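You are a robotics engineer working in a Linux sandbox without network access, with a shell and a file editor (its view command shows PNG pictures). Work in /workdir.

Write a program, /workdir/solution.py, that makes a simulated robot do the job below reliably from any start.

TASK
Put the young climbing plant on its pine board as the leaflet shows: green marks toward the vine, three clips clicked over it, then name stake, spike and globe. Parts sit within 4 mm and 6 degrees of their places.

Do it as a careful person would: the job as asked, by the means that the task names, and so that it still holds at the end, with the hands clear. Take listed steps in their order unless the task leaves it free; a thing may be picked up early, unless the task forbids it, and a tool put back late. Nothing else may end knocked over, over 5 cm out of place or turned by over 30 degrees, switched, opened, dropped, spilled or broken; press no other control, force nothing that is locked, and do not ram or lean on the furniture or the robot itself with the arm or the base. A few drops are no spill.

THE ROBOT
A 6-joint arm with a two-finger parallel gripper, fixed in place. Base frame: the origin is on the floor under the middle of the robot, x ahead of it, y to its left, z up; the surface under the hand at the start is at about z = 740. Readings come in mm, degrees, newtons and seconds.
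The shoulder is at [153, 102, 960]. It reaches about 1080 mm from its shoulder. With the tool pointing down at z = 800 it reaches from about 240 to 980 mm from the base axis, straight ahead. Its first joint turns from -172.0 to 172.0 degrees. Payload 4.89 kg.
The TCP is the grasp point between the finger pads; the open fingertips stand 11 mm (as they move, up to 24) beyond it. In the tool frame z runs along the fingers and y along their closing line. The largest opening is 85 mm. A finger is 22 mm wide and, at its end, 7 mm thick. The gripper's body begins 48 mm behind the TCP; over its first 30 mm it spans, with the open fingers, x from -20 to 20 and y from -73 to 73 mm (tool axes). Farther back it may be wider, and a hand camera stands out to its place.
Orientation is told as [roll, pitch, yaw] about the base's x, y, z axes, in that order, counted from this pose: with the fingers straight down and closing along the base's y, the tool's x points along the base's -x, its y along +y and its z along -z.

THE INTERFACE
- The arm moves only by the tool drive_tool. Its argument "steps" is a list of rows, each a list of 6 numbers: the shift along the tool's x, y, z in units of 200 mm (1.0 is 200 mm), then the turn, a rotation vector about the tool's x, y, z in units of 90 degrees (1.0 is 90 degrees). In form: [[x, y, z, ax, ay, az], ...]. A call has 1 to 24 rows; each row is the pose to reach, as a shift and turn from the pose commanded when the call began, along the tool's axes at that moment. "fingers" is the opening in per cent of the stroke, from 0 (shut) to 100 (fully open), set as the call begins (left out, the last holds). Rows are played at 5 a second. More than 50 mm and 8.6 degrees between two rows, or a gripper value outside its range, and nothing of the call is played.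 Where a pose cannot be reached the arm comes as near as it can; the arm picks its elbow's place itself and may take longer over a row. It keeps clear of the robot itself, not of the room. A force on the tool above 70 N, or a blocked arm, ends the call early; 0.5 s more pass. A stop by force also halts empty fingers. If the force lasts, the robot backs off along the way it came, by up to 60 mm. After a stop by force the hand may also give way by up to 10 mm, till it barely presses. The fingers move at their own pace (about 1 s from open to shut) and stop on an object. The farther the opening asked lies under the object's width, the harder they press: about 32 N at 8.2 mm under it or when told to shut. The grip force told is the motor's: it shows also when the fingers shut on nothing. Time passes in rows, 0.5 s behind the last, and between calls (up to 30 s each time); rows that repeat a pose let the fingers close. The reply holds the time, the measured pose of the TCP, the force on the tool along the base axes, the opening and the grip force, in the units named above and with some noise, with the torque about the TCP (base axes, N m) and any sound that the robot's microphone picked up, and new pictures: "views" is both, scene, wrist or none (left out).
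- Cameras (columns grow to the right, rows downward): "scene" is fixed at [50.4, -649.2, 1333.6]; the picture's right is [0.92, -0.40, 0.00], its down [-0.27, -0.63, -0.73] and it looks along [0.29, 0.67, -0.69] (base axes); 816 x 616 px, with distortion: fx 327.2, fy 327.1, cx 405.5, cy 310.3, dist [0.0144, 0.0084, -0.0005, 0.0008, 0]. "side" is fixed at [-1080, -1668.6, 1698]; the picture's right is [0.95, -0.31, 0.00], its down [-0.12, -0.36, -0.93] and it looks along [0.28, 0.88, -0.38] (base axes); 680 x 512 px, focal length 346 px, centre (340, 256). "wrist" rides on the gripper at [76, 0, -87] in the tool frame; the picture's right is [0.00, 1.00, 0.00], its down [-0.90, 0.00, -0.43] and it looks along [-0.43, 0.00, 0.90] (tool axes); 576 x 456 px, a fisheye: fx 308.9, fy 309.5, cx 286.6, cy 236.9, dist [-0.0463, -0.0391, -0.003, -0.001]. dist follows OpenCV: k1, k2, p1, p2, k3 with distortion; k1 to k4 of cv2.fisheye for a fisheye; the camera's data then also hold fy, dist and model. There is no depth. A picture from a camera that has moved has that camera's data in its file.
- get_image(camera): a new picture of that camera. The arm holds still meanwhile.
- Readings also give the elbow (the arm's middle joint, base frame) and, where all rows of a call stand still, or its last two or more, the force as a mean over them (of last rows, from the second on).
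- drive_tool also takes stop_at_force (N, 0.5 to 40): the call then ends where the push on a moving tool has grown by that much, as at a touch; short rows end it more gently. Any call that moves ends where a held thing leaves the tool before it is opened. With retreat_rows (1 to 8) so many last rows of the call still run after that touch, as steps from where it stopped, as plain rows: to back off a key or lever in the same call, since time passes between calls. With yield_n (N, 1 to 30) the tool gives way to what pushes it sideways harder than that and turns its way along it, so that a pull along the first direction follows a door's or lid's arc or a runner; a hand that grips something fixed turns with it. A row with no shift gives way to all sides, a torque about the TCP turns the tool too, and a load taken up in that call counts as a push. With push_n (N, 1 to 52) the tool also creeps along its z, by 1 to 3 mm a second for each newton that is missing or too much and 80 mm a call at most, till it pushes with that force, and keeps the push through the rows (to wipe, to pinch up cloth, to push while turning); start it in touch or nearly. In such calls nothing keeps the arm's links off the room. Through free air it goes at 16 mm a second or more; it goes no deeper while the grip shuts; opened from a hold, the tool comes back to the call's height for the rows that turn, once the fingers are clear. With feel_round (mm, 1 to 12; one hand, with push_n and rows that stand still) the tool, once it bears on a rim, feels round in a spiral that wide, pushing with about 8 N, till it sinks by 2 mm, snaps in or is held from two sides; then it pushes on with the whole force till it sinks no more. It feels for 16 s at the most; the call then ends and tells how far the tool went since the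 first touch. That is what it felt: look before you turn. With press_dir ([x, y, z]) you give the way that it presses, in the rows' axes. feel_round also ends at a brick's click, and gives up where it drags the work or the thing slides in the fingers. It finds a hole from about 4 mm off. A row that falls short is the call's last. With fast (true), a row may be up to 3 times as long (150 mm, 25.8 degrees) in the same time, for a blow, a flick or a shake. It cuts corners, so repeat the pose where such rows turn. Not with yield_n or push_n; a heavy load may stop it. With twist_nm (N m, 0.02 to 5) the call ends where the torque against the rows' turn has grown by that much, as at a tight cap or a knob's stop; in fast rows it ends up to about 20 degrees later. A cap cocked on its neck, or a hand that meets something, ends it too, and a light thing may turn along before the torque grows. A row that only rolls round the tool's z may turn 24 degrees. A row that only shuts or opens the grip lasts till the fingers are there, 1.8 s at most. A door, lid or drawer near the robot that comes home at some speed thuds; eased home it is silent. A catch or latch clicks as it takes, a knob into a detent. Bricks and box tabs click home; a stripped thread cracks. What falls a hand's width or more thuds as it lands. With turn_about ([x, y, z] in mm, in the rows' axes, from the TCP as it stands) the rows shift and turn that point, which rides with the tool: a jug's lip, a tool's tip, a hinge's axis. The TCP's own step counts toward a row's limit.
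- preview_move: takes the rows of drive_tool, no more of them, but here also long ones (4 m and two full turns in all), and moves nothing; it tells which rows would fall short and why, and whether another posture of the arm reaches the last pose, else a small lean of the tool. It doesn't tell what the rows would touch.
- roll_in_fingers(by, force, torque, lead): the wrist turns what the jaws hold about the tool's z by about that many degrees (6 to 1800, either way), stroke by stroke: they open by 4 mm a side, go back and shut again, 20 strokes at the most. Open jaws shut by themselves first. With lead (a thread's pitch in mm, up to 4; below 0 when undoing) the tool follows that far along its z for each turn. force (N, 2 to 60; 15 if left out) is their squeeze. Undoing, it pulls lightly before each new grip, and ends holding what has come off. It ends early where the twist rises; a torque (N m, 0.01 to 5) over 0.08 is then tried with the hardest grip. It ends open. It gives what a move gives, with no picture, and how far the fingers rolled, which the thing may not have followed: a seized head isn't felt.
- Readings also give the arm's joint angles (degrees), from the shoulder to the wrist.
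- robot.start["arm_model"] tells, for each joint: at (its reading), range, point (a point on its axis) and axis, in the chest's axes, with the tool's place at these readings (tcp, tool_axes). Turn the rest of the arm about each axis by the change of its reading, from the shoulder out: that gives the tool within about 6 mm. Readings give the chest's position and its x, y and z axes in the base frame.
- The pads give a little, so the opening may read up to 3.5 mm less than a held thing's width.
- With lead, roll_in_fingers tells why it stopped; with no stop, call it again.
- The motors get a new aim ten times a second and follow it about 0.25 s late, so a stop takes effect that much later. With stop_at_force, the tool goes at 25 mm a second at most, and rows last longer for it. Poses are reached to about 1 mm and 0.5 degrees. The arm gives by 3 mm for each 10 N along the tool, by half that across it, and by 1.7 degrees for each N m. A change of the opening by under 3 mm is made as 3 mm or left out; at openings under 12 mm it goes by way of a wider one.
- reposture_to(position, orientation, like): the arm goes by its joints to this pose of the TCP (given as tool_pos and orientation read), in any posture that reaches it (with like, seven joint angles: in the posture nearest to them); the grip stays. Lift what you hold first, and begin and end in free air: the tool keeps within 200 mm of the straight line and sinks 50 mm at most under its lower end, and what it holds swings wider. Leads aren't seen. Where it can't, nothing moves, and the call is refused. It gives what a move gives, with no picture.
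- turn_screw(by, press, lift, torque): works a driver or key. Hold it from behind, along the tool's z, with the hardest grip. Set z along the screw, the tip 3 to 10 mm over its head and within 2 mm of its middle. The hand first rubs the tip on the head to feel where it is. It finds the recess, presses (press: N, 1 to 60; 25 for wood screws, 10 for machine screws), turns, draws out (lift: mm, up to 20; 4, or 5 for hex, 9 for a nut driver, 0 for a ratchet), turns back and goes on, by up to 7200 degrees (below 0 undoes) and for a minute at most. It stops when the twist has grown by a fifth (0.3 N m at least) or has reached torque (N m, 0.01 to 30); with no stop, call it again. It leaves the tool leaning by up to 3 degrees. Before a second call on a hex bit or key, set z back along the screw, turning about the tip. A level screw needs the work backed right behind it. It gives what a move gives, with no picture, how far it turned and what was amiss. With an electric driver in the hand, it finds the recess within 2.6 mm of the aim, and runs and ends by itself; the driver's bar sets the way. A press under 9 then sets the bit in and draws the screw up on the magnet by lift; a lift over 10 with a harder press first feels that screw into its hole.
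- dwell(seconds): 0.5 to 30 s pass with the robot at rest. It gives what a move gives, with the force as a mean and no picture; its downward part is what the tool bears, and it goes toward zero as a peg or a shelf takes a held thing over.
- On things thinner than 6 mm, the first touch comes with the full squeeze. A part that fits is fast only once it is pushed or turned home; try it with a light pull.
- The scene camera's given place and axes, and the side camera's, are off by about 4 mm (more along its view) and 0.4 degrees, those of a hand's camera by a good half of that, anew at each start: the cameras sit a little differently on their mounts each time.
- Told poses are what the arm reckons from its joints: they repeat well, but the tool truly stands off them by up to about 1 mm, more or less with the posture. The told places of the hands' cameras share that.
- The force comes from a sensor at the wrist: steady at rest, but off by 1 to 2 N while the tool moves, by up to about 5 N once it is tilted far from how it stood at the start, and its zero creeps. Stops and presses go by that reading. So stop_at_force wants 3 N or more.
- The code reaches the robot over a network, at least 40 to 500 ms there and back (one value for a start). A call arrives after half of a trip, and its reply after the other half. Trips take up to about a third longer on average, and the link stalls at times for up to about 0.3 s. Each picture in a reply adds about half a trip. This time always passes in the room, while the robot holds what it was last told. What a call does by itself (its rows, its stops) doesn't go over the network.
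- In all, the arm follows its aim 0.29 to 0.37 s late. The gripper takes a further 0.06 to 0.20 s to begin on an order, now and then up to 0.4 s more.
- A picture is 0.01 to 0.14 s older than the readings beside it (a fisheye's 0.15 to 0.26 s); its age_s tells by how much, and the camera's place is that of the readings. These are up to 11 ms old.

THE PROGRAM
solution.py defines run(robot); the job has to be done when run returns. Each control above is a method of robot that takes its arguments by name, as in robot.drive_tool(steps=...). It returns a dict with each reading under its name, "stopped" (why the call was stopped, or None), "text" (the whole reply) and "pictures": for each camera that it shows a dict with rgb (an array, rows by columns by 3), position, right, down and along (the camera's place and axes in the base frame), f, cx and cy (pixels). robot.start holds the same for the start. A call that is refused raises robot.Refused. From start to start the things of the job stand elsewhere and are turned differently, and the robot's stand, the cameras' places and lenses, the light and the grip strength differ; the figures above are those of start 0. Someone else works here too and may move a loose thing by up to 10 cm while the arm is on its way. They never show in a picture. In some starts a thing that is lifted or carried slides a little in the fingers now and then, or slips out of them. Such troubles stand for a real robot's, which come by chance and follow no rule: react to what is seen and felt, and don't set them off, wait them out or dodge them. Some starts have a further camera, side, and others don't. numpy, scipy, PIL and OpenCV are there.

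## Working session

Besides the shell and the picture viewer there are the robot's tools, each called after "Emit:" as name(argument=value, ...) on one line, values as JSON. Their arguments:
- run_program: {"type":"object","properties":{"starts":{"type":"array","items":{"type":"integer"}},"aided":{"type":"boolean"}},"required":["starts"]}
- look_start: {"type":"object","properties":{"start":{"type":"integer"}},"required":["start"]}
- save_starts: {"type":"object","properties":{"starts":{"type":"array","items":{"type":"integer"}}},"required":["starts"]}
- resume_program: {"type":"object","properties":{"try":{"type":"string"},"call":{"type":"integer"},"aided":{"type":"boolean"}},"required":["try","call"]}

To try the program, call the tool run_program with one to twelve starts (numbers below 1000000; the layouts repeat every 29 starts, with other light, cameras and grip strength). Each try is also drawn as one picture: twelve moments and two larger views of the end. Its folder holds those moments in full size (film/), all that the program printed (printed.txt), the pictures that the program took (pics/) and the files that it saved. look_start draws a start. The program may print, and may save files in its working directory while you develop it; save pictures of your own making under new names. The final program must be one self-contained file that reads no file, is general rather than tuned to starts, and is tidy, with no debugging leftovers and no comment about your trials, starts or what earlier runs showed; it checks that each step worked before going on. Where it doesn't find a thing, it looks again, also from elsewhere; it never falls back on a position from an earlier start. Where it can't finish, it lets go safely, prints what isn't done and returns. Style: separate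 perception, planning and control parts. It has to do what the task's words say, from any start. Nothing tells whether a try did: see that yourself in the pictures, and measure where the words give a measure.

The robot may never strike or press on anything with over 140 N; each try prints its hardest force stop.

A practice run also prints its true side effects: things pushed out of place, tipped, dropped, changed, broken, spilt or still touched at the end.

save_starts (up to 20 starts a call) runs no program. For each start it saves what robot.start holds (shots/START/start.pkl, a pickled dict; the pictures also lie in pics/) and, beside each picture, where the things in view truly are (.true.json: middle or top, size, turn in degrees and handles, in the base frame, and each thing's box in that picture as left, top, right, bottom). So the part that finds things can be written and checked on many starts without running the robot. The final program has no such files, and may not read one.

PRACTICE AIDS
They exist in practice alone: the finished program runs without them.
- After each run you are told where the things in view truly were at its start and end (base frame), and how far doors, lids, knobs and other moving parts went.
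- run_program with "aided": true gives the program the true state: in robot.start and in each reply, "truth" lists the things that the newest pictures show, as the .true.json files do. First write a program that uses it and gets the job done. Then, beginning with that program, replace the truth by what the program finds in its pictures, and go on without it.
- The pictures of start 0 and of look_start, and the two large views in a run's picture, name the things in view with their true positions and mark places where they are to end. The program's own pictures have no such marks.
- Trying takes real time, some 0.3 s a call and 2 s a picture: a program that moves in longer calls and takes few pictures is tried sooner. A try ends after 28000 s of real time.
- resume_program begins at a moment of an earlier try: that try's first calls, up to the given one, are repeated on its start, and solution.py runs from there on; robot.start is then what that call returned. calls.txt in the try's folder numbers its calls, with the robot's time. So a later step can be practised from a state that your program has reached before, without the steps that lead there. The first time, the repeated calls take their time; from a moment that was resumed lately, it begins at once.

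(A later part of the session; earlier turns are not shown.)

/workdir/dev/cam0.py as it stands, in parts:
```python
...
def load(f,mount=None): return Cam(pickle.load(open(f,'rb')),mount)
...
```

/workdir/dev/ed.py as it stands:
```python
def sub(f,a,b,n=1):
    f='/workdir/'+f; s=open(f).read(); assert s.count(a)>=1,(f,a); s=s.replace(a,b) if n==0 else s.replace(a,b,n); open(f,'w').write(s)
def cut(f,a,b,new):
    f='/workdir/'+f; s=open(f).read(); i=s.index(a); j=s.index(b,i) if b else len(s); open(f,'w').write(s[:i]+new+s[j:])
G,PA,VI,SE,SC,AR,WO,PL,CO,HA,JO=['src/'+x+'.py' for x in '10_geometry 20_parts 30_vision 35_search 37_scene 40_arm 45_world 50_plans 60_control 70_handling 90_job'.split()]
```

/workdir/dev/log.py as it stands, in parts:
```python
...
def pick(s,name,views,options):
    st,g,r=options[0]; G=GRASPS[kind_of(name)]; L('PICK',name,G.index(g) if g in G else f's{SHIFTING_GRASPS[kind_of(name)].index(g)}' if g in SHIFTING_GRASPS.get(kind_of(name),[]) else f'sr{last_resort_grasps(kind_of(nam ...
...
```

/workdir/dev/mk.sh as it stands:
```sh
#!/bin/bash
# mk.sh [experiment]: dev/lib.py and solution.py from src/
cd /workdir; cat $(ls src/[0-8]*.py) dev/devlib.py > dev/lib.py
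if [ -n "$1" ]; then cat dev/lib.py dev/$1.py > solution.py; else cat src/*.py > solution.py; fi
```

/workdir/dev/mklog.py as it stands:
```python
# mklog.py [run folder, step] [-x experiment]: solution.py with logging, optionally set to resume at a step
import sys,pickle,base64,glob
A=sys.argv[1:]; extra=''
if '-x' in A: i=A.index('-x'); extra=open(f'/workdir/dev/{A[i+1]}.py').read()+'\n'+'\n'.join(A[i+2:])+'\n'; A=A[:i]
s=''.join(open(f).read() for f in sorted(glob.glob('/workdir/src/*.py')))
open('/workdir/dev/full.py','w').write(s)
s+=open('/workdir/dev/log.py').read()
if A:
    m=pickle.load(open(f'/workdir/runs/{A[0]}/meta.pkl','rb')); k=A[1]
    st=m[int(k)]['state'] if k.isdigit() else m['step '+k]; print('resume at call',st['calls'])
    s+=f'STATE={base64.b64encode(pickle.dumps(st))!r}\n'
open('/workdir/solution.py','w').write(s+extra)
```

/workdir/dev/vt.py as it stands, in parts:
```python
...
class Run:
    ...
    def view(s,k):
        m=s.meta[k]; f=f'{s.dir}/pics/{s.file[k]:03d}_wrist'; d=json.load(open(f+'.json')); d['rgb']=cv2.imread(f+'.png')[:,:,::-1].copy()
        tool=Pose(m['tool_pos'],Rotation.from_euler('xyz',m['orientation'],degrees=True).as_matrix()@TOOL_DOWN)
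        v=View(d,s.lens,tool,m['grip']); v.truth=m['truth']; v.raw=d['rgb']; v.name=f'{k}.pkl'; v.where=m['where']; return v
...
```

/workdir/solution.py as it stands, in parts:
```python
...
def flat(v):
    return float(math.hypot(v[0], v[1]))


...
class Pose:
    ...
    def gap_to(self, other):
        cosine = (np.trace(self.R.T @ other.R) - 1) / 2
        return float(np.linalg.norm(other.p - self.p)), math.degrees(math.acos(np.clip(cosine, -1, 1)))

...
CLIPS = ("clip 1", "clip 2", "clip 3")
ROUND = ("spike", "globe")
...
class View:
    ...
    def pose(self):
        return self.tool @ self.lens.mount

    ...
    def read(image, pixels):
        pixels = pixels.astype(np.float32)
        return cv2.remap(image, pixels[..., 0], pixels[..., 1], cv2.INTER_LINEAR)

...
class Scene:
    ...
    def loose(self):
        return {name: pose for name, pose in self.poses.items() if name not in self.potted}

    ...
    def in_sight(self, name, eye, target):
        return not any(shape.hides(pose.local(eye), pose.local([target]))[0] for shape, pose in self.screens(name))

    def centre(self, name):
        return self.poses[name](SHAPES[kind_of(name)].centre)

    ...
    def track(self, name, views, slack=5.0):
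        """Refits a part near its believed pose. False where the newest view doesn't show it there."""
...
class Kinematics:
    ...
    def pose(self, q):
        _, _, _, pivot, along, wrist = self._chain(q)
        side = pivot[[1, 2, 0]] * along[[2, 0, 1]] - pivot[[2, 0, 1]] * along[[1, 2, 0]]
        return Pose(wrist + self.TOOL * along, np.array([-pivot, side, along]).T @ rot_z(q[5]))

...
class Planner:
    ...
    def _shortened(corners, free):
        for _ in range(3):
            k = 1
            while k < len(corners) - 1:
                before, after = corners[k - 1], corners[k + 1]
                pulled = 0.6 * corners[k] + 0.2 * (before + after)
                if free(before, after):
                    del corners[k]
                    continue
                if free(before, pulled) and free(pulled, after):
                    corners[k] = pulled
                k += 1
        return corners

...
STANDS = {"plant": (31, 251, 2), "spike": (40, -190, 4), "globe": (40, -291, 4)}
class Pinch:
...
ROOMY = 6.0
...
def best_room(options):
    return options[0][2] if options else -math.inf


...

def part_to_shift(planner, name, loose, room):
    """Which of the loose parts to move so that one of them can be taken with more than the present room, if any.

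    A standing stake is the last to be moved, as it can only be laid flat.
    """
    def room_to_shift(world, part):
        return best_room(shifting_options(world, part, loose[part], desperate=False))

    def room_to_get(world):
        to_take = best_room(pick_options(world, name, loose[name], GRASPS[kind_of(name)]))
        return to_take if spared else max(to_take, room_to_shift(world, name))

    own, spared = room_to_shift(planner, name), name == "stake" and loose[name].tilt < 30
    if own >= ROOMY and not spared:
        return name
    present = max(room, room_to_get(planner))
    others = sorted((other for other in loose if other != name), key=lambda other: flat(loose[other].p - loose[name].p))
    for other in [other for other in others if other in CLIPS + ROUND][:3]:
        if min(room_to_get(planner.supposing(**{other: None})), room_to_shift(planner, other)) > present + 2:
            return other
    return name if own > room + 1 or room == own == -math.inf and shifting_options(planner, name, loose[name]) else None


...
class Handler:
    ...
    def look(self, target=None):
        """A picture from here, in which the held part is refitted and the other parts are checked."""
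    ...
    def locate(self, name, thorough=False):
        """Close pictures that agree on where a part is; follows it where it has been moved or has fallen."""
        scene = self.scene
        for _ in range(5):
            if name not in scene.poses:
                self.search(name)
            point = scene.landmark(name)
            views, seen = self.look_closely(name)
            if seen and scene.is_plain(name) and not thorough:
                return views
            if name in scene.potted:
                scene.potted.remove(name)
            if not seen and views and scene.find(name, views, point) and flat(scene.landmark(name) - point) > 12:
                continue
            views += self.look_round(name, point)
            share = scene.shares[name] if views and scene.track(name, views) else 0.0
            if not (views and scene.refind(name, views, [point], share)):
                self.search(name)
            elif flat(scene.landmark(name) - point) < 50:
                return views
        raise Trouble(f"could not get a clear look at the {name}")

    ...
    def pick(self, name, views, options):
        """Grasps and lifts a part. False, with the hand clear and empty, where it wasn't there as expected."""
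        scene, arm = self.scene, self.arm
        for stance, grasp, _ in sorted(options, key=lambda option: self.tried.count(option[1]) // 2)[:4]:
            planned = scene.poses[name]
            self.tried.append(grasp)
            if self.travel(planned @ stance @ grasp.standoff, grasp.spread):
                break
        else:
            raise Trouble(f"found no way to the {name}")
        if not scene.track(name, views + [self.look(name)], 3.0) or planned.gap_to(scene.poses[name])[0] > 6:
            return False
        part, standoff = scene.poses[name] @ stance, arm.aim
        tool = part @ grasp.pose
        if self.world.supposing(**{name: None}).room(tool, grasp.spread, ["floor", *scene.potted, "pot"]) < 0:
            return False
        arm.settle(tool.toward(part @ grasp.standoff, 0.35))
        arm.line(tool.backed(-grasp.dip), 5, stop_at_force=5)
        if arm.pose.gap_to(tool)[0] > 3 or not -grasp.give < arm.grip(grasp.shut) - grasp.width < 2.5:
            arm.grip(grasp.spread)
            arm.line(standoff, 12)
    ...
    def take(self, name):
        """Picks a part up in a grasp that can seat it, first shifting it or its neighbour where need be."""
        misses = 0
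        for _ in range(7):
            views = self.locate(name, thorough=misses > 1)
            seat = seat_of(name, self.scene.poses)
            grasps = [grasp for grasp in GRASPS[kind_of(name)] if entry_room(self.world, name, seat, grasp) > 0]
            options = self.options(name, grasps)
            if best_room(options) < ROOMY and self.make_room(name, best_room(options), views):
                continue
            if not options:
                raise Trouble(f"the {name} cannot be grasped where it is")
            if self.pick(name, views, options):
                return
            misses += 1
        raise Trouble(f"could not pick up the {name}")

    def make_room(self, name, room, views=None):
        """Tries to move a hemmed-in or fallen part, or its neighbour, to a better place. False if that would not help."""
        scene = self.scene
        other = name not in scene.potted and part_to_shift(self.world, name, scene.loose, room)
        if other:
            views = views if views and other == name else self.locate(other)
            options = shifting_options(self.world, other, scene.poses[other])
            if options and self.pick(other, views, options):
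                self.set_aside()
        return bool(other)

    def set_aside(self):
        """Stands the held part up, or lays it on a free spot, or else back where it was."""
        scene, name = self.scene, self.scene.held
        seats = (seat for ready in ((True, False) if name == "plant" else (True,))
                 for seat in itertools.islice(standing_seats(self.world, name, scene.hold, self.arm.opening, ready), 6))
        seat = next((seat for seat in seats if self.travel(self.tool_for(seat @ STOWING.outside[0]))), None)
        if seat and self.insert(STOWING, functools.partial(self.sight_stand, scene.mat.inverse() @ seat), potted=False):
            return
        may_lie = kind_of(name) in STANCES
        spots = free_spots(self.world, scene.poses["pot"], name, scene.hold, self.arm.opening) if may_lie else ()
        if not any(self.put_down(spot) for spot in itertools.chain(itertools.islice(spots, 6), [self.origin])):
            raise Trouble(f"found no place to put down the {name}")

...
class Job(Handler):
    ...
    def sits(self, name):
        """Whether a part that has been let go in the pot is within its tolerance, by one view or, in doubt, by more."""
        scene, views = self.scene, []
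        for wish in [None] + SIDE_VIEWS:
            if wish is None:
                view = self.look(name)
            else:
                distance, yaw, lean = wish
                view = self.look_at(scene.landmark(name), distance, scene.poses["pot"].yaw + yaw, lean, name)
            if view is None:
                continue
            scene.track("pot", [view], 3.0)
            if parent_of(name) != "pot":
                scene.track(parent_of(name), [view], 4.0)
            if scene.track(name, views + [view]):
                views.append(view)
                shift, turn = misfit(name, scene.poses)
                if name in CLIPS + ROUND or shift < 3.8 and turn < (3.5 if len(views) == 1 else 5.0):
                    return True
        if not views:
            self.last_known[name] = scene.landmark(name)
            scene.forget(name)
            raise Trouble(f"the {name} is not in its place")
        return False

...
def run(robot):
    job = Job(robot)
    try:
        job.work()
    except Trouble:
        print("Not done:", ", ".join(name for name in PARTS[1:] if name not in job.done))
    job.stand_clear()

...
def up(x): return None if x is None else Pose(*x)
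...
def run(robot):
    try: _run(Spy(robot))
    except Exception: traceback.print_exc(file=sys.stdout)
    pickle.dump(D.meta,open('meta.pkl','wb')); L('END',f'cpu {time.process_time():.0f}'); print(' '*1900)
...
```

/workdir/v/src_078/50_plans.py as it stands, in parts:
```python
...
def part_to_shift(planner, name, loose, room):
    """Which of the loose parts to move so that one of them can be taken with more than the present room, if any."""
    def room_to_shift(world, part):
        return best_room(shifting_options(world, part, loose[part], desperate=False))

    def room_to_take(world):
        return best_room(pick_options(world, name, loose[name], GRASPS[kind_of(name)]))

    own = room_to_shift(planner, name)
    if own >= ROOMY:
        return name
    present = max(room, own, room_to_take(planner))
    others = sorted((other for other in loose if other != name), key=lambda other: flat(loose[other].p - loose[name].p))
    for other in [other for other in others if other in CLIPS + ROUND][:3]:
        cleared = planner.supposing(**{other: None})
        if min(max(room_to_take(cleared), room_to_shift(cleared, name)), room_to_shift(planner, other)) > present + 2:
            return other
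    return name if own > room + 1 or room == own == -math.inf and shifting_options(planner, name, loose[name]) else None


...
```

View /workdir/v/a.png

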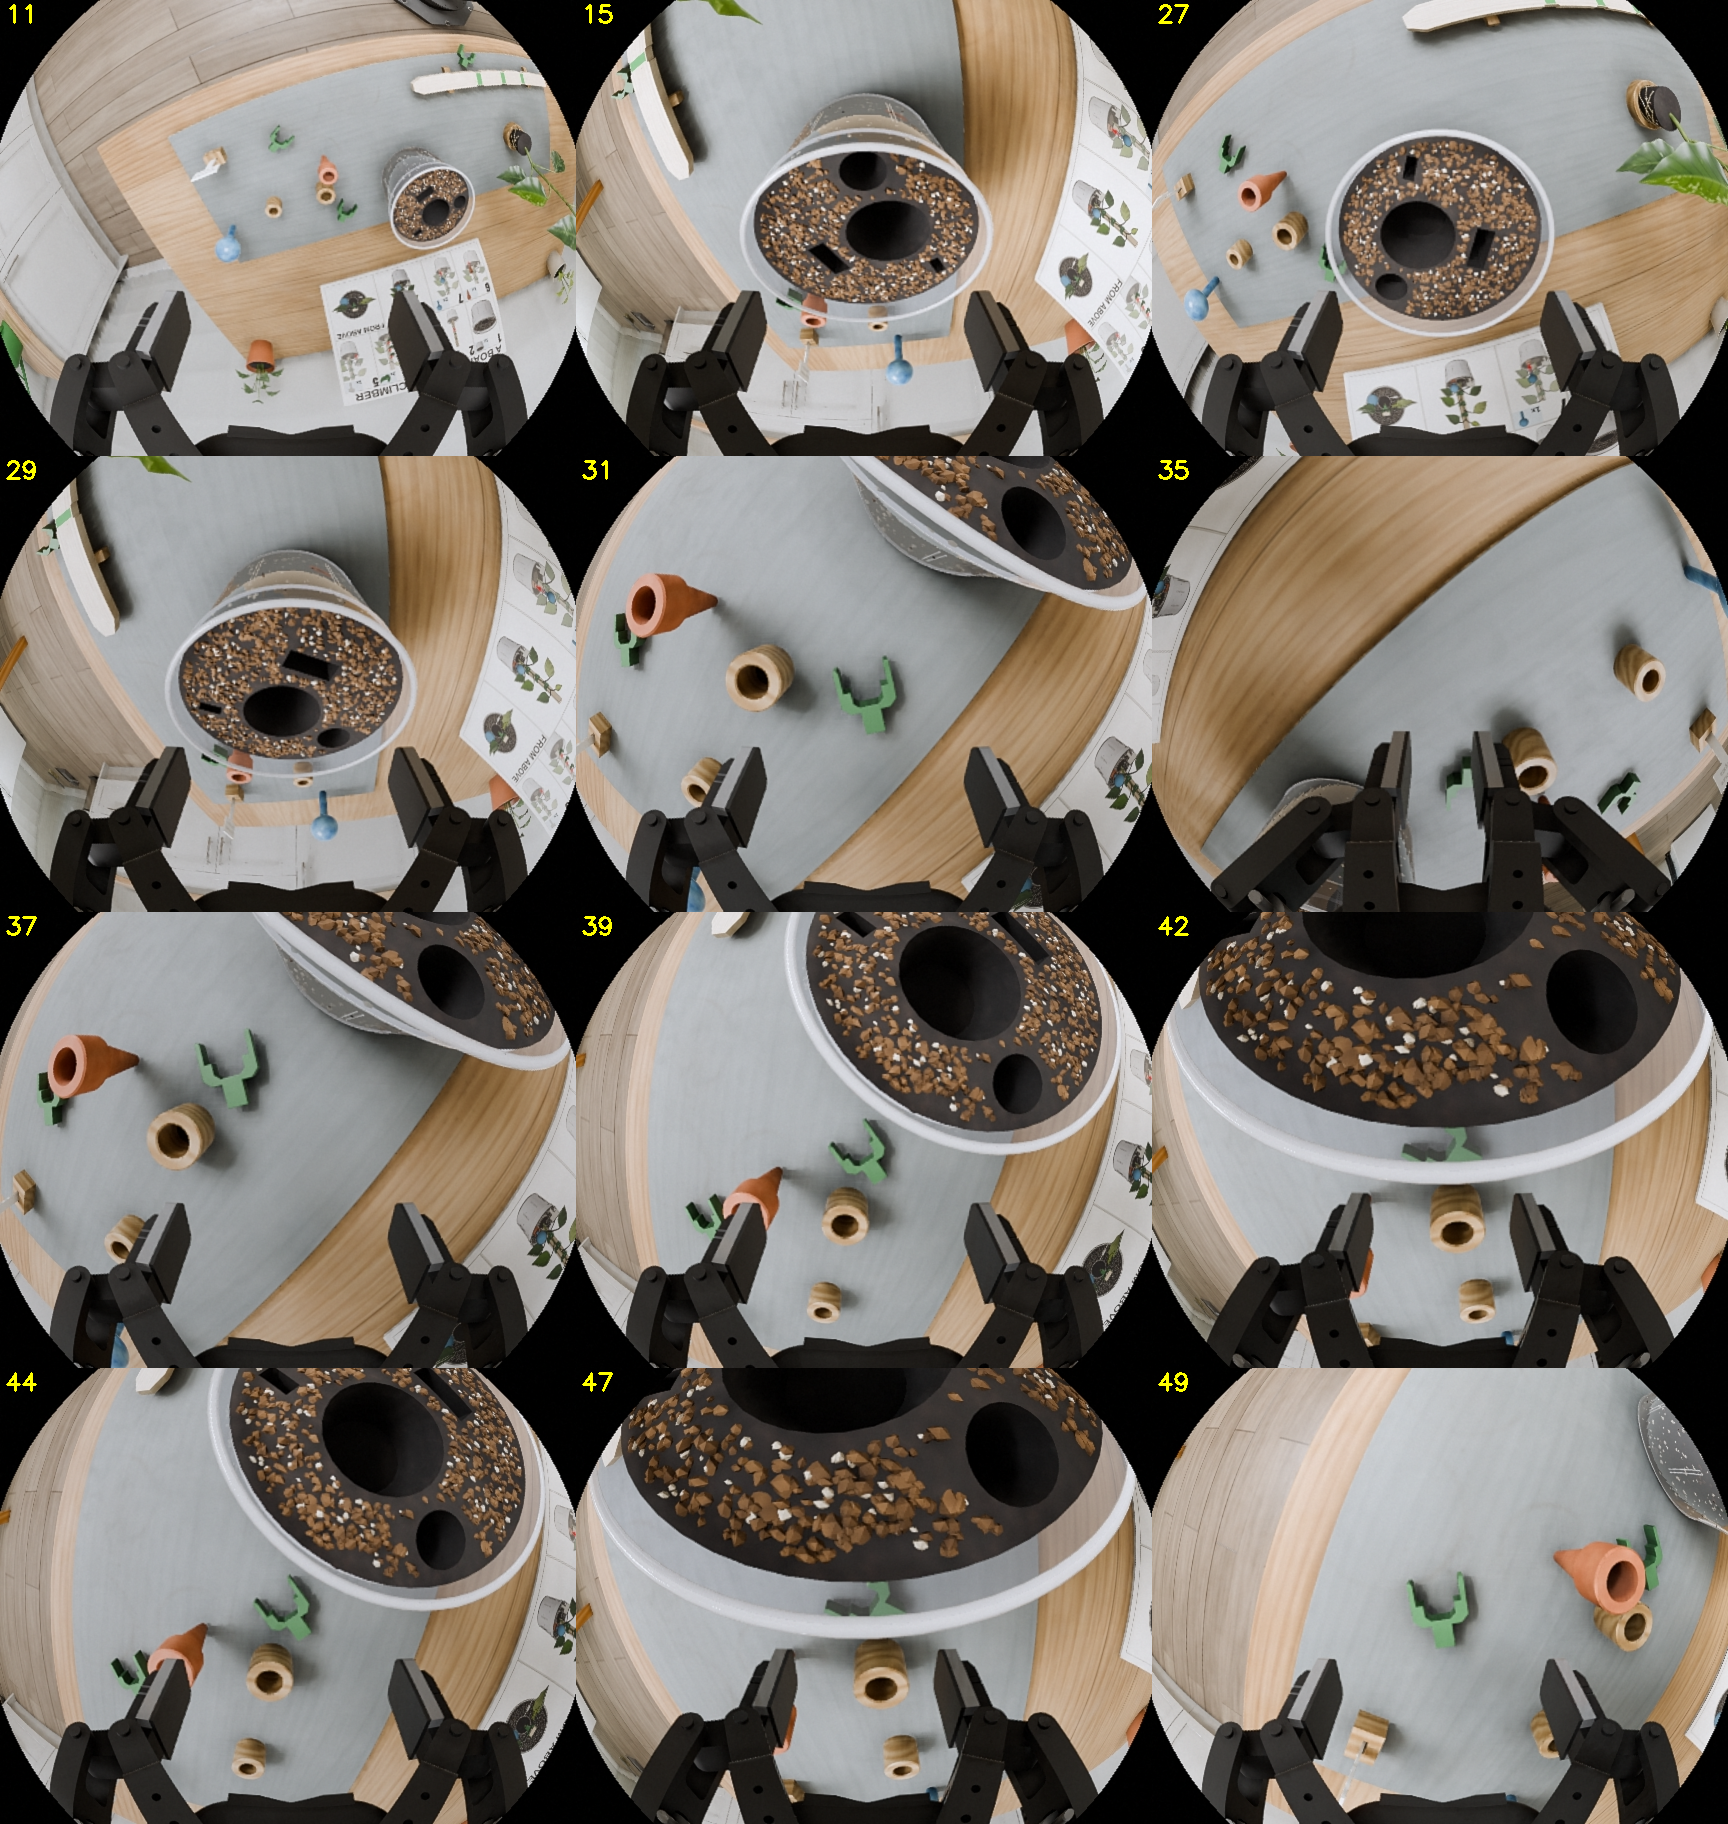

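```bash
cd /workdir/dev && cat > /tmp/e.py <<'EOF'
from ed import *
sub(PL, '''def part_to_shift(planner, name, loose, room):
    """Which of the loose parts to move so that one of them can be taken with more than the present room, if any.

    A standing stake is the last to be moved, as it can only be laid flat.
    """
''', '''def is_stowed(planner, name, part):
    """Whether a part is the spike or the globe, standing in its holder."""
    return name in ROUND and part.tilt < 30 and flat(part.p - planner.mat(STANDS[name])) < 8


def part_to_shift(planner, name, loose, room):
    """Which of the loose parts to move so that one of them can be taken with more than the present room, if any.

    A standing stake and what stands in its holder are the last to be moved, as they can only be laid flat.
    """
''')
sub(PL, '''    own, spared = room_to_shift(planner, name), name == "stake" and loose[name].tilt < 30
    if own >= ROOMY and not spared:
        return name
    present = max(room, room_to_get(planner))
    others = sorted((other for other in loose if other != name), key=lambda other: flat(loose[other].p - loose[name].p))
    for other in [other for other in others if other in CLIPS + ROUND][:3]:
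''', '''    own = room_to_shift(planner, name)
    spared = name == "stake" and loose[name].tilt < 30 or is_stowed(planner, name, loose[name])
    if own >= ROOMY and not spared:
        return name
    present = max(room, room_to_get(planner))
    others = [other for other in loose if other != name and other in CLIPS + ROUND
              and (present < 0 or not is_stowed(planner, other, loose[other]))]
    for other in sorted(others, key=lambda other: flat(loose[other].p - loose[name].p))[:3]:
''')
sub(HA, '''        if not scene.track(name, views + [self.look(name)], 3.0) or planned.gap_to(scene.poses[name])[0] > 6:
            return False
''', '''        view = self.look(name)
        by_feel = self.tried.count(grasp) > 1 and not scene.in_sight(name, view.pose.p, scene.centre(name))
        if not (scene.track(name, views + [view], 3.0) or by_feel) or planned.gap_to(scene.poses[name])[0] > 6:
            return False
''')
sub(HA, '''        """Grasps and lifts a part. False, with the hand clear and empty, where it wasn't there as expected."""
''', '''        """Grasps and lifts a part. False, with the hand clear and empty, where it wasn't there as expected.

        A part that is hidden during the approach is taken by feel, once it has been located a second time.
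        """
''')
sub(HA, '''        for _ in range(7):
            views = self.locate(name, thorough=misses > 1)
''', '''        for wanted in 4 * [ROOMY] + 4 * [0.0]:
            views = self.locate(name, thorough=misses > 1)
''')
sub(HA, '''            if best_room(options) < ROOMY and self.make_room(name, best_room(options), views):
''', '''            if best_room(options) < wanted and self.make_room(name, best_room(options), views):
''')
sub(HA, '''            if options and self.pick(other, views, options):
                self.set_aside()
''', '''            stowed = is_stowed(self.world, other, scene.poses[other])
            if options and self.pick(other, views, options):
                self.set_aside(stow=not stowed)
''')
sub(HA, '''    def set_aside(self):
        """Stands the held part up, or lays it on a free spot, or else back where it was."""
        scene, name = self.scene, self.scene.held
        seats = (seat for ready in ((True, False) if name == "plant" else (True,))
''', '''    def set_aside(self, stow=True):
        """Stands the held part in its holder, or lays it on a free spot, or else puts it back where it was."""
        scene, name = self.scene, self.scene.held
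        seats = (seat for ready in ((True, False) if name == "plant" else (True,)) if stow
''')
sub(JO, '''            for _ in range(3):
                if name not in poses or flat''', '''            for _ in range(5):
                if name not in poses or flat''')
EOF
PYTHONPATH=. python3 /tmp/e.py && cd .. && bash dev/mk.sh && awk 'length>126' solution.py; python3 -c "import solution"; grep -n "def state" -A1 dev/log.py; grep -n "c=s.scene; c.mat" -A1 dev/log.py; python3 - <<'EOF'
import pickle,numpy as np
m=pickle.load(open('/workdir/runs/107_start1023/meta.pkl','rb'))
for s in ('step clearing','step clip 2'):
    st=m[s]; print(s,st['calls'],st['potted'],st['done'])
    for k,(p,R) in st['poses'].items(): print('  ',k,p.round(0),round(np.degrees(np.arctan2(R[1,0],R[0,0])),1),R[2,2].round(2))
EOF
```

```text
42:def state(j):
43-    s=j.scene; return dict(mat=pk(s.mat),leaflet=pk(s.leaflet),poses={k:pk(v) for k,v in s.poses.items()},potted=list(s.potted),held=s.held,hold=pk(s.hold),mount=pk(j.lens.mount),cast=j.lens.cast,done=list(j.done),hub=j.planner.kin.hub,aim=pk(j.arm.aim),hw=j.arm.empty_under,tab=(s.by_tab,pk(s.level_hold)),calls=D.calls)
82:        c=s.scene; c.mat=up(st['mat']); c.leaflet=up(st.get('leaflet')); c.poses={k:up(v) for k,v in st['poses'].items()}; c.potted=st['potted']; c.shares={k:1.0 for k in PARTS}; c.held=st['held']; c.hold=D.hold=up(st['hold']); c.by_tab,c.level_hold=st.get('tab',(0,None))[0],up(st.get('tab',(0,None))[1])
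83-        s.lens.mount=up(st['mount']); s.lens.cast=st['cast']; s.done=st['done']; s.arm.aim=up(st['aim']); s.arm.empty_under=st['hw']; D.calls=st['calls']
step clearing 29 [] ['look', 'pot']
   pot [741. -46. 749.] 104.4 1.0
   board [ 596. -156.  770.] -125.8 -0.01
   plant [518. 111. 749.] 45.9 1.0
   clip 1 [ 872. -124.  756.] -174.5 1.0
   clip 2 [ 796. -301.  756.] 168.3 1.0
   clip 3 [470. -95. 756.] -171.6 1.0
   stake [ 867. -389.  754.] 46.2 1.0
   spike [ 794. -216.  749.] 0.0 1.0
   globe [1002. -305.  749.] -0.0 1.0
step clip 2 170 ['board', 'plant', 'clip 1'] ['look', 'pot', 'clearing', 'board', 'plant', 'clip 1']
   pot [740. -43. 749.] 104.6 1.0
   clip 3 [475. -94. 756.] -171.6 1.0
   stake [ 867. -389.  754.] 46.2 1.0
   spike [ 796. -215.  749.] -0.0 1.0
   globe [1002. -305.  749.] -0.0 1.0
   clip 2 [ 782. -311.  756.] 8.1 1.0
   board [733. -14. 779.] 103.8 1.0
   plant [744. -59. 811.] 104.3 1.0
   clip 1 [736. -24. 924.] 103.8 1.0
```

```bash
cd /workdir && cat > /tmp/mkres.py <<'EOF'
import pickle,base64,subprocess,sys,numpy as np
subprocess.run(['python3','dev/mklog.py'])
m=pickle.load(open('/workdir/runs/107_start1023/meta.pkl','rb'))
def Rz(a): c,s=np.cos(np.radians(a)),np.sin(np.radians(a)); return np.array([[c,-s,0],[s,c,0],[0,0,1]])
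st=m['step '+sys.argv[1]]; st['calls']=int(sys.argv[2])
if sys.argv[1]=='clip 2': st['poses']['clip 2']=(np.array([814.,-148,756]),Rz(-175))
s=open('solution.py').read()+f'STATE={base64.b64encode(pickle.dumps(st))!r}\n'
s=s.replace("s.arm.aim=up(st['aim']); ","")
open('solution.py','w').write(s)
EOF
python3 /tmp/mkres.py "clip 2" 167
```

```text
(no output)
```

Emit:
resume_program(try="106_start1023", call=167, aided=true)

```text
start 1023: the program ran to its end; ended at 875 s after 283 calls; force stops 0; side effects: none; picture: runs/108_start1023/film.png
truly, at the start (base frame, mm): filled nursery pot middle [743.0, -45.0, 811.0], turned 160.0 degrees; notched pine board middle [453.0, -15.0, 767.0], turned 47.0 degrees; young climbing plant middle [526.0, 120.0, 918.0], turned -43.0 degrees; white name stake middle [873.0, -387.0, 797.0], turned -43.0 degrees; clay watering spike middle [794.0, -213.0, 788.0], turned -76.0 degrees; blue watering globe middle [1008.0, -301.0, 797.0], turned -63.0 degrees; green vine clip middle [474.0, -91.0, 756.0], turned 98.0 degrees; green vine clip middle [800.0, -298.0, 756.0], turned 79.0 degrees; green vine clip middle [871.0, -120.0, 756.0], turned 96.0 degrees; staking kit board middle [682.0, -79.0, 761.0], turned -43.0 degrees
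truly, at the end (base frame, mm): filled nursery pot middle [741.0, -42.0, 811.0], turned 16.0 degrees; notched pine board middle [733.0, -14.0, 979.0], turned 16.0 degrees; young climbing plant middle [742.0, -50.0, 980.0], turned 16.0 degrees; white name stake middle [705.0, -87.0, 868.0], turned 16.0 degrees; clay watering spike middle [794.0, -56.0, 843.0], turned -5.0 degrees; blue watering globe middle [794.0, -55.0, 892.0], turned 39.0 degrees; green vine clip middle [737.0, -26.0, 994.0], turned 16.0 degrees; green vine clip middle [737.0, -26.0, 924.0], turned 16.0 degrees; green vine clip middle [737.0, -27.0, 1064.0], turned 16.0 degrees
insert<seat F [ 0.5 -3.  -0.3] w 47.5 g 13.7 p [793.0, -68.4, 943.1] 
[446 865s]  move line<insert<seat F [ 0.3 -3.   2. ] w 47.5 g 13.6 p [793.3, -68.3, 920.0] stopped in row 8: the force on the tool changed by as much as was aske
[447 867s]  move grip<release<insert F [ 0.4 -3.   1.5] w 56.5 g 0.1 p [793.3, -68.3, 920.0] 
[449 869s] track pot ok 0.96/50 e[-0.7 -0.8 -0.3] y1.1 t0/0 sits<seat
[449 869s] track spike ok 1.0/34 e[ 0.   0.4 -1.5] y0.0 t1/0 sits<seat
[449 869s] track globe ok 0.82/116 e[ 0.4  2.  -0.7] y0.0 t3/0 sits<seat
[449 869s] SITS globe True [1.3 2.8]
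[450 875s] END cpu 41
```

```bash
cd /workdir && grep -n "PICK\|=====\|SITS\|NO\|put_down\|stopped" runs/108_start1023/printed.txt | cut -c1-150 | head -50; python3 /tmp/mkres.py "clearing" 29
```

```text
1:[167 0s] ===== clip 2 cpu 5
3:[169 372s] PICK clip 2 s3 tilt 0 room 18
9:[182 395s] weigh clip 2 0.98/153 e[ 1.2 -0.5  0.2] y-0.1 t90/91 d [-0.6  0.1  0.2 -0.2  1.5 -0.2] put_down<set_aside
10:[186 401s]  move line<put_down<set_aside F [-0.8 -1.3  1.1] w 33.2 g 27.9 p [695.6, -181.7, 777.5] stopped in row 9: the force on the tool changed 
11:[187 403s]  move grip<release<put_down F [-0.7 -1.3  0.9] w 47.5 g 0.0 p [695.6, -181.7, 777.6] 
13:[190 410s] PICK clip 2 0 tilt 0 room 20
16:[196 422s]  move line<pick<pick F [-0.4 -2.7  1. ] w 25.5 g 0.0 p [660.7, -191.6, 774.0] stopped in row 6: the force on the tool changed by as much
40:[220 455s] SITS clip 2 True [0.6 1.8]
49:[233 495s] ===== clip 3 cpu 15
52:[238 509s] PICK spike s0 tilt 0 room 27
62:[258 537s]  move line<insert<set_aside F [-0.7 -1.6  1.2] w 28.8 g 16.5 p [834.8, -181.1, 826.9] stopped in row 8: the force on the tool changed by
66:[272 571s] track clip 3 NO 0/0 e[-1.  -1.  -0.1] y0.1 t90/90 locate<take
69:[275 582s] PICK spike s0 tilt 0 room 17
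75:[284 599s]  move travel<put_down<set_aside F [1.1 0.3 0.5] w 30.0 g 17.1 p [730.4, -234.3, 826.8] 
76:[285 599s] weigh spike 0.94/189 e[-1.7 -0.5  1.1] y0.0 t79/80 d [-0.9  0.3  0.7  0.3 -1.1  0.1] put_down<set_aside
77:[289 605s]  move line<put_down<set_aside F [0.7 0.9 1.4] w 30.0 g 17.1 p [729.9, -233.7, 778.6] stopped in row 9: the force on the tool changed by 
78:[290 607s]  move grip<release<put_down F [0.9 1.1 1.4] w 44.0 g 0.0 p [729.9, -233.7, 778.6] 
81:[293 611s] PICK clip 3 s36 tilt 0 room 11
88:[307 641s] weigh clip 3 0.98/292 e[ 1.  -1.7 -1.5] y-0.6 t90/90 d [ 0.4 -0.8  0.1 -0.1  0.3 -0.4] put_down<set_aside
89:[307 641s] track spike ok 0.9/90 e[-0.  -0.3  0.4] y0.0 t79/79 follow<put_down
90:[311 647s]  move line<put_down<set_aside F [ 0.3 -0.5  0.6] w 48.0 g 28.9 p [802.9, -280.1, 774.6] 
91:[312 649s]  move grip<release<put_down F [ 0.1 -0.6  0.9] w 61.5 g 0.0 p [802.9, -280.1, 774.6] 
93:[315 653s] PICK clip 3 0 tilt 0 room 20
120:[346 698s] SITS clip 3 True [1.  1.9]
129:[358 731s] ===== stake cpu 32
133:[362 740s] PICK stake 1 tilt 0 room 45
145:[387 775s]  move line<insert<seat F [ 0.3 -1.2  2. ] w 46.0 g 16.7 p [708.2, -100.4, 910.6] stopped in row 6: the force on the tool changed by as 
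149:[390 779s] SITS stake True [1.5 3. ]
150:[390 779s] ===== spike cpu 34
152:[392 783s] PICK spike 0 tilt 0 room 50
168:[419 823s] SITS spike True [0.7 1. ]
169:[419 823s] ===== globe cpu 38
171:[421 827s] PICK globe 0 tilt 0 room 14
185:[446 865s]  move line<insert<seat F [ 0.3 -3.   2. ] w 47.5 g 13.6 p [793.3, -68.3, 920.0] stopped in row 8: the force on the tool changed by as m
190:[449 869s] SITS globe True [1.3 2.8]
```

Emit:
resume_program(try="106_start1023", call=29, aided=true)

```text
start 1023: the program ran to its end; ended at 824 s after 390 calls; force stops 0; side effects: none; picture: runs/109_start1023/film.png
truly, at the start (base frame, mm): filled nursery pot middle [743.0, -45.0, 811.0], turned 160.0 degrees; notched pine board middle [453.0, -15.0, 767.0], turned 47.0 degrees; young climbing plant middle [526.0, 120.0, 918.0], turned -43.0 degrees; white name stake middle [873.0, -387.0, 797.0], turned -43.0 degrees; clay watering spike middle [794.0, -213.0, 788.0], turned -76.0 degrees; blue watering globe middle [1008.0, -301.0, 797.0], turned -63.0 degrees; green vine clip middle [474.0, -91.0, 756.0], turned 98.0 degrees; green vine clip middle [800.0, -298.0, 756.0], turned 79.0 degrees; green vine clip middle [871.0, -120.0, 756.0], turned 96.0 degrees; staking kit board middle [682.0, -79.0, 761.0], turned -43.0 degrees
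truly, at the end (base frame, mm): filled nursery pot middle [741.0, -41.0, 811.0], turned 14.0 degrees; notched pine board middle [733.0, -12.0, 979.0], turned 14.0 degrees; young climbing plant middle [743.0, -48.0, 980.0], turned 15.0 degrees; white name stake middle [703.0, -85.0, 868.0], turned 14.0 degrees; clay watering spike middle [793.0, -55.0, 843.0], turned 7.0 degrees; blue watering globe middle [793.0, -55.0, 892.0], turned 37.0 degrees; green vine clip middle [736.0, -25.0, 1064.0], turned 14.0 degrees; green vine clip middle [736.0, -25.0, 994.0], turned 14.0 degrees; green vine clip middle [736.0, -24.0, 924.0], turned 14.0 degrees
nsert<seat F [-0.4 -2.8  0.1] w 47.5 g 14.1 p [791.7, -67.8, 942.9] 
[415 815s]  move line<insert<seat F [ 0.3 -2.9  1.3] w 47.5 g 13.6 p [791.7, -67.6, 919.3] stopped in row 8: the force on the tool changed by as much as was aske
[416 817s]  move grip<release<insert F [ 0.6 -2.9  1. ] w 56.5 g 0.0 p [791.7, -67.6, 919.2] 
[418 819s] track pot ok 0.91/46 e[-2.  -0.4 -0.1] y1.4 t0/0 sits<seat
[418 819s] track spike ok 0.97/35 e[-0.6 -0.7 -1.3] y0.0 t1/0 sits<seat
[418 819s] track globe ok 0.85/121 e[-0.1  2.2 -0.7] y0.0 t3/0 sits<seat
[418 819s] SITS globe True [1.2 3.1]
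[419 824s] END cpu 72
```

```bash
cd /workdir; bash dev/mk.sh; cat dev/fake.py | cut -c1-260; grep -n "PICK" runs/109_start1023/printed.txt | head -8 | cut -c1-100
```

```text
# dry run with true poses instead of pictures: python3 dev/fake.py START...
import sys,pickle,os,json,time; sys.path[:0]=['/workdir','/workdir/dev']
import numpy as np, solution as S, lib
from scipy.spatial.transform import Rotation
V='-v' in sys.argv
class Fake:
    class Refused(Exception): pass
    def __init__(s,n):
        s.start=pickle.load(open(f'/workdir/shots/{n}/start.pkl','rb')); s.r=dict(s.start,stopped=None); s.r['pictures']=s.start['pictures']
        W=lib.true_poses(json.load(open(f'/workdir/shots/{n}/pics/000_scene.true.json'))['things']); W={k:S.Pose(v.p,v.R) for k,v in W.items()}
        s.mat=W.pop('mat'); s.W={('clip '+str(int(k[4])+1) if k.startswith('clip') else k):v for k,v in W.items()}
        s.P=S.Pose(s.r['tool_pos'],Rotation.from_euler('xyz',s.r['orientation'],degrees=True).as_matrix()@S.TOOL_DOWN); s.K=S.Kinematics(s.start); s.calls=s.pics=0; s.low=[]
    def drive_tool(s,steps,fingers=None,**k):
        last=s.P; s.calls+=1; f=sys._getframe(2); names=[]
        while f: names.append(f.f_code.co_name); f=f.f_back
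        for r in steps:
            P=s.P.nudged(np.array(r)*([200]*3+[90]*3)); g=last.gap_to(P); assert g[0]<=50 and g[1]<=8.6,g; last=P
            if s.K.joints(P) is None: s.low.append('REACH '+'/'.join(names[:3]))
        text=''; sc=s.job.scene
        if 'insert' in names and k.get('stop_at_force') and sc.held not in S.CLIPS:
            fl=sys._getframe(3).f_locals; z=fl['seat'].local((P@sc.hold).p)[2]
            if z<0: P=P.shifted(-z*S.Z)
        s.P=P; s.r=dict(s.r,tool_pos=P.p.round(1).tolist(),orientation=Rotation.from_matrix(P.R@S.TOOL_DOWN).as_euler('xyz',degrees=True).round(1).tolist(),time_s=round(s.r['time_s']+0.2*len(steps)+0.8,1))
        if fingers is not None:
            w=fingers*.85; fl=sys._getframe(3).f_locals
            if names[1]=='pick' and w<fl['grasp'].width: w=fl['grasp'].width
            if names[1]=='turn_pot': w=max(w,4.8)
            if names[1]=='squeeze' and w<50: text='heard: snap'
            s.r['grip_width']=w
        s.r['text']=text
        return s.r
    def get_image(s,camera): s.pics+=1; return dict(s.r,text='')
class View:
    def __init__(s,pic,lens,tool,opening): s.tool=tool
class SG:
    def __init__(s,p): s.pose=p; s.share=1.0; s.count=99
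def dry(n):
    f=Fake(n); S.View=View; S.find_mat=lambda v:(f.mat,1); S.colour_cast=S.Lens.centre_on_pads=lambda *a:0; C=S.Scene
    S.find_leaflet=lambda v,mat:mat@S.Pose((245,0,-9)); C.fit_holders=lambda *a:None
    C.fit_mat=C.follow=C.swap_=lambda *a:None; C.weigh=C.track=C.is_plain=lambda *a:True
    def find(s,name,views,near=None,bar=0):
        if name in f.W: s.accept(name,SG(f.W[name]))
        return name in f.W
    C.find=find; C.fit_resting=lambda s,name,v,g,*a,**k:SG(g)
    ev=[]; C.sagging=False
    class J(S.Job):
        def travel(s,*a):
            r=super().travel(*a)
            if not r: ev.append('NOWAY '+sys._getframe(1).f_code.co_name); s.noway=a; V and pickle.dump((s.arm.aim,a,s.world,s.arm.opening),open('/workdir/v/noway.pkl','wb'))
            return r
        def pick(s,name,views,options):
            st,g,r=options[0]; G=S.GRASPS[S.kind_of(name)]; ev.append(f'{name[:2]}{name[5:]}:{G.index(g) if g in G else "s%d"%S.SHIFTING_GRASPS[S.kind_of(name)].index(g)}{"b" if st.tilt>1 else ""}/{r:.0f}'); return super().pick(name,views,options)
        def clear_round_pot(s):
            p=s.scene.poses['pot']; ev.append(f'POT {S.flat(p.p-f.W["pot"].p):.0f}mm yaw{S.wrap(p.yaw-S.bearing(p.p)):.0f} room{S.assembly_room(s.world,p):.0f}'); super().clear_round_pot()
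        def look_at(s,*a):
            v=super().look_at(*a)
            if v is None: ev.append(f'NOVIEW {a[4:]}')
            return v
    j=f.job=J(f); t=time.process_time()
    try: j.work()
    except S.Trouble as e: print('FAILED',e)
    j.stand_clear()
    print(n,f'{f.calls}c {f.pics}p {f.r["time_s"]:.0f}s cpu {time.process_time()-t:.0f}',' '.join(e for e in ev if not e.startswith('aside cl')),set(f.low) or '',flush=True)
for n in sys.argv[1:]:
    if n!='-v': dry(int(n))
5:[31 101s] PICK clip 1 s14 tilt 0 room 27
8:[35 111s] PICK FAILED
12:[40 123s] PICK clip 1 s29 tilt 0 room 6
15:[43 128s] PICK FAILED
17:[45 134s] PICK spike s0 tilt 0 room 25
31:[70 175s] PICK clip 1 s29 tilt 0 room 5
34:[73 180s] PICK FAILED
36:[75 185s] PICK clip 1 s29 tilt 0 room 5
```

```bash
cd /workdir && sed -n 9,16p runs/109_start1023/printed.txt | cut -c1-150; echo ...; sed -n 29,50p runs/109_start1023/printed.txt | cut -c1-150
```

```text
[38 121s] track clip 1 NO 0.0/149 e[55.  24.4 -0.1] y0.4 t90/90 look_closely<locate
[38 121s] find clip 1 ok 0.8/121 e[-1.1 -1.   0. ] y0.3 t90/90 locate<make_room
[40 123s] track clip 1 ok 0.94/110 e[-1.6 -0.6  0.1] y1.1 t90/90 look_closely<locate
[40 123s] PICK clip 1 s29 tilt 0 room 6
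[41 126s]  move grip<travel<pick F [1.  0.5 0.2] w 60.5 g 0.0 p [812.7, -146.4, 876.5] 
[43 128s] track clip 1 NO 0.14/26 e[-1.6 -0.6  0.1] y1.1 t90/90 pick<pick
[43 128s] PICK FAILED
[45 134s] track spike ok 0.96/127 e[-2.  -2.4  0.4] y0.0 t0/0 look_closely<locate
...
[67 165s]  move grip<release<insert F [-1.1 -2.6  0.1] w 41.2 g 0.0 p [835.6, -183.4, 826.4] 
[70 175s] track clip 1 ok 0.9/135 e[-0.9 -1.   0. ] y-0.1 t90/90 look_closely<locate
[70 175s] PICK clip 1 s29 tilt 0 room 5
[71 177s]  move grip<travel<pick F [0.4 0.1 1. ] w 60.5 g 0.0 p [821.6, -153.2, 839.8] 
[73 180s] track clip 1 NO 0.15/34 e[-0.9 -1.   0. ] y-0.1 t90/90 pick<pick
[73 180s] PICK FAILED
[75 185s] track clip 1 ok 0.82/136 e[-1. -1. -0.] y-0.0 t90/90 look_closely<locate
[75 185s] PICK clip 1 s29 tilt 0 room 5
[76 187s]  move grip<travel<pick F [-0.1  0.6 -0.1] w 60.5 g 0.0 p [822.6, -151.9, 840.0] 
[78 190s] track clip 1 NO 0.27/25 e[-1. -1. -0.] y-0.0 t90/90 pick<pick
[82 196s]  move line<pick<pick F [-0.6  0.8  4.3] w 60.5 g 0.1 p [814.6, -151.5, 775.8] 
[83 198s]  move grip<pick<pick F [-0.1 -0.5  4.9] w 48.0 g 28.6 p [814.9, -151.9, 776.3] 
[84 200s]  move line<pick<pick F [ 0.   0.3 -0.1] w 48.0 g 28.6 p [814.8, -152.3, 820.1] 
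[85 200s] weigh clip 1 0.26/283 e[-0.6 -0.   1.2] y-0.2 t90/90 d [0. 0. 0. 0. 0. 0.] pick<pick
[88 211s] weigh clip 1 1.0/290 e[-0.1 -0.7 -1.1] y-0.7 t89/90 d [-0.4  1.1 -2.4  0.6  0.3  0.1] put_down<set_aside
[88 211s] track spike ok 0.8/102 e[-2.  -3.1 -0.1] y0.0 t0/0 follow<put_down
[92 217s]  move line<put_down<set_aside F [-0.2 -0.3  0. ] w 48.0 g 29.1 p [717.6, -195.7, 776.5] 
[93 219s]  move grip<release<put_down F [ 0.1 -0.2  0.6] w 61.5 g 0.1 p [717.6, -195.8, 776.6] 
[96 226s] track clip 2 ok 0.96/152 e[-1.2 -0.3 -0.1] y-0.2 t90/90 look_closely<locate
[96 226s] PICK clip 2 s1 tilt 0 room 45
[97 228s]  move grip<travel<pick F [-1.   0.   0.7] w 45.2 g 0.0 p [806.3, -301.6, 839.7] 
[99 229s] track clip 2 ok 0.95/177 e[-1.2 -0.4 -0.7] y-0.2 t90/90 pick<pick
```

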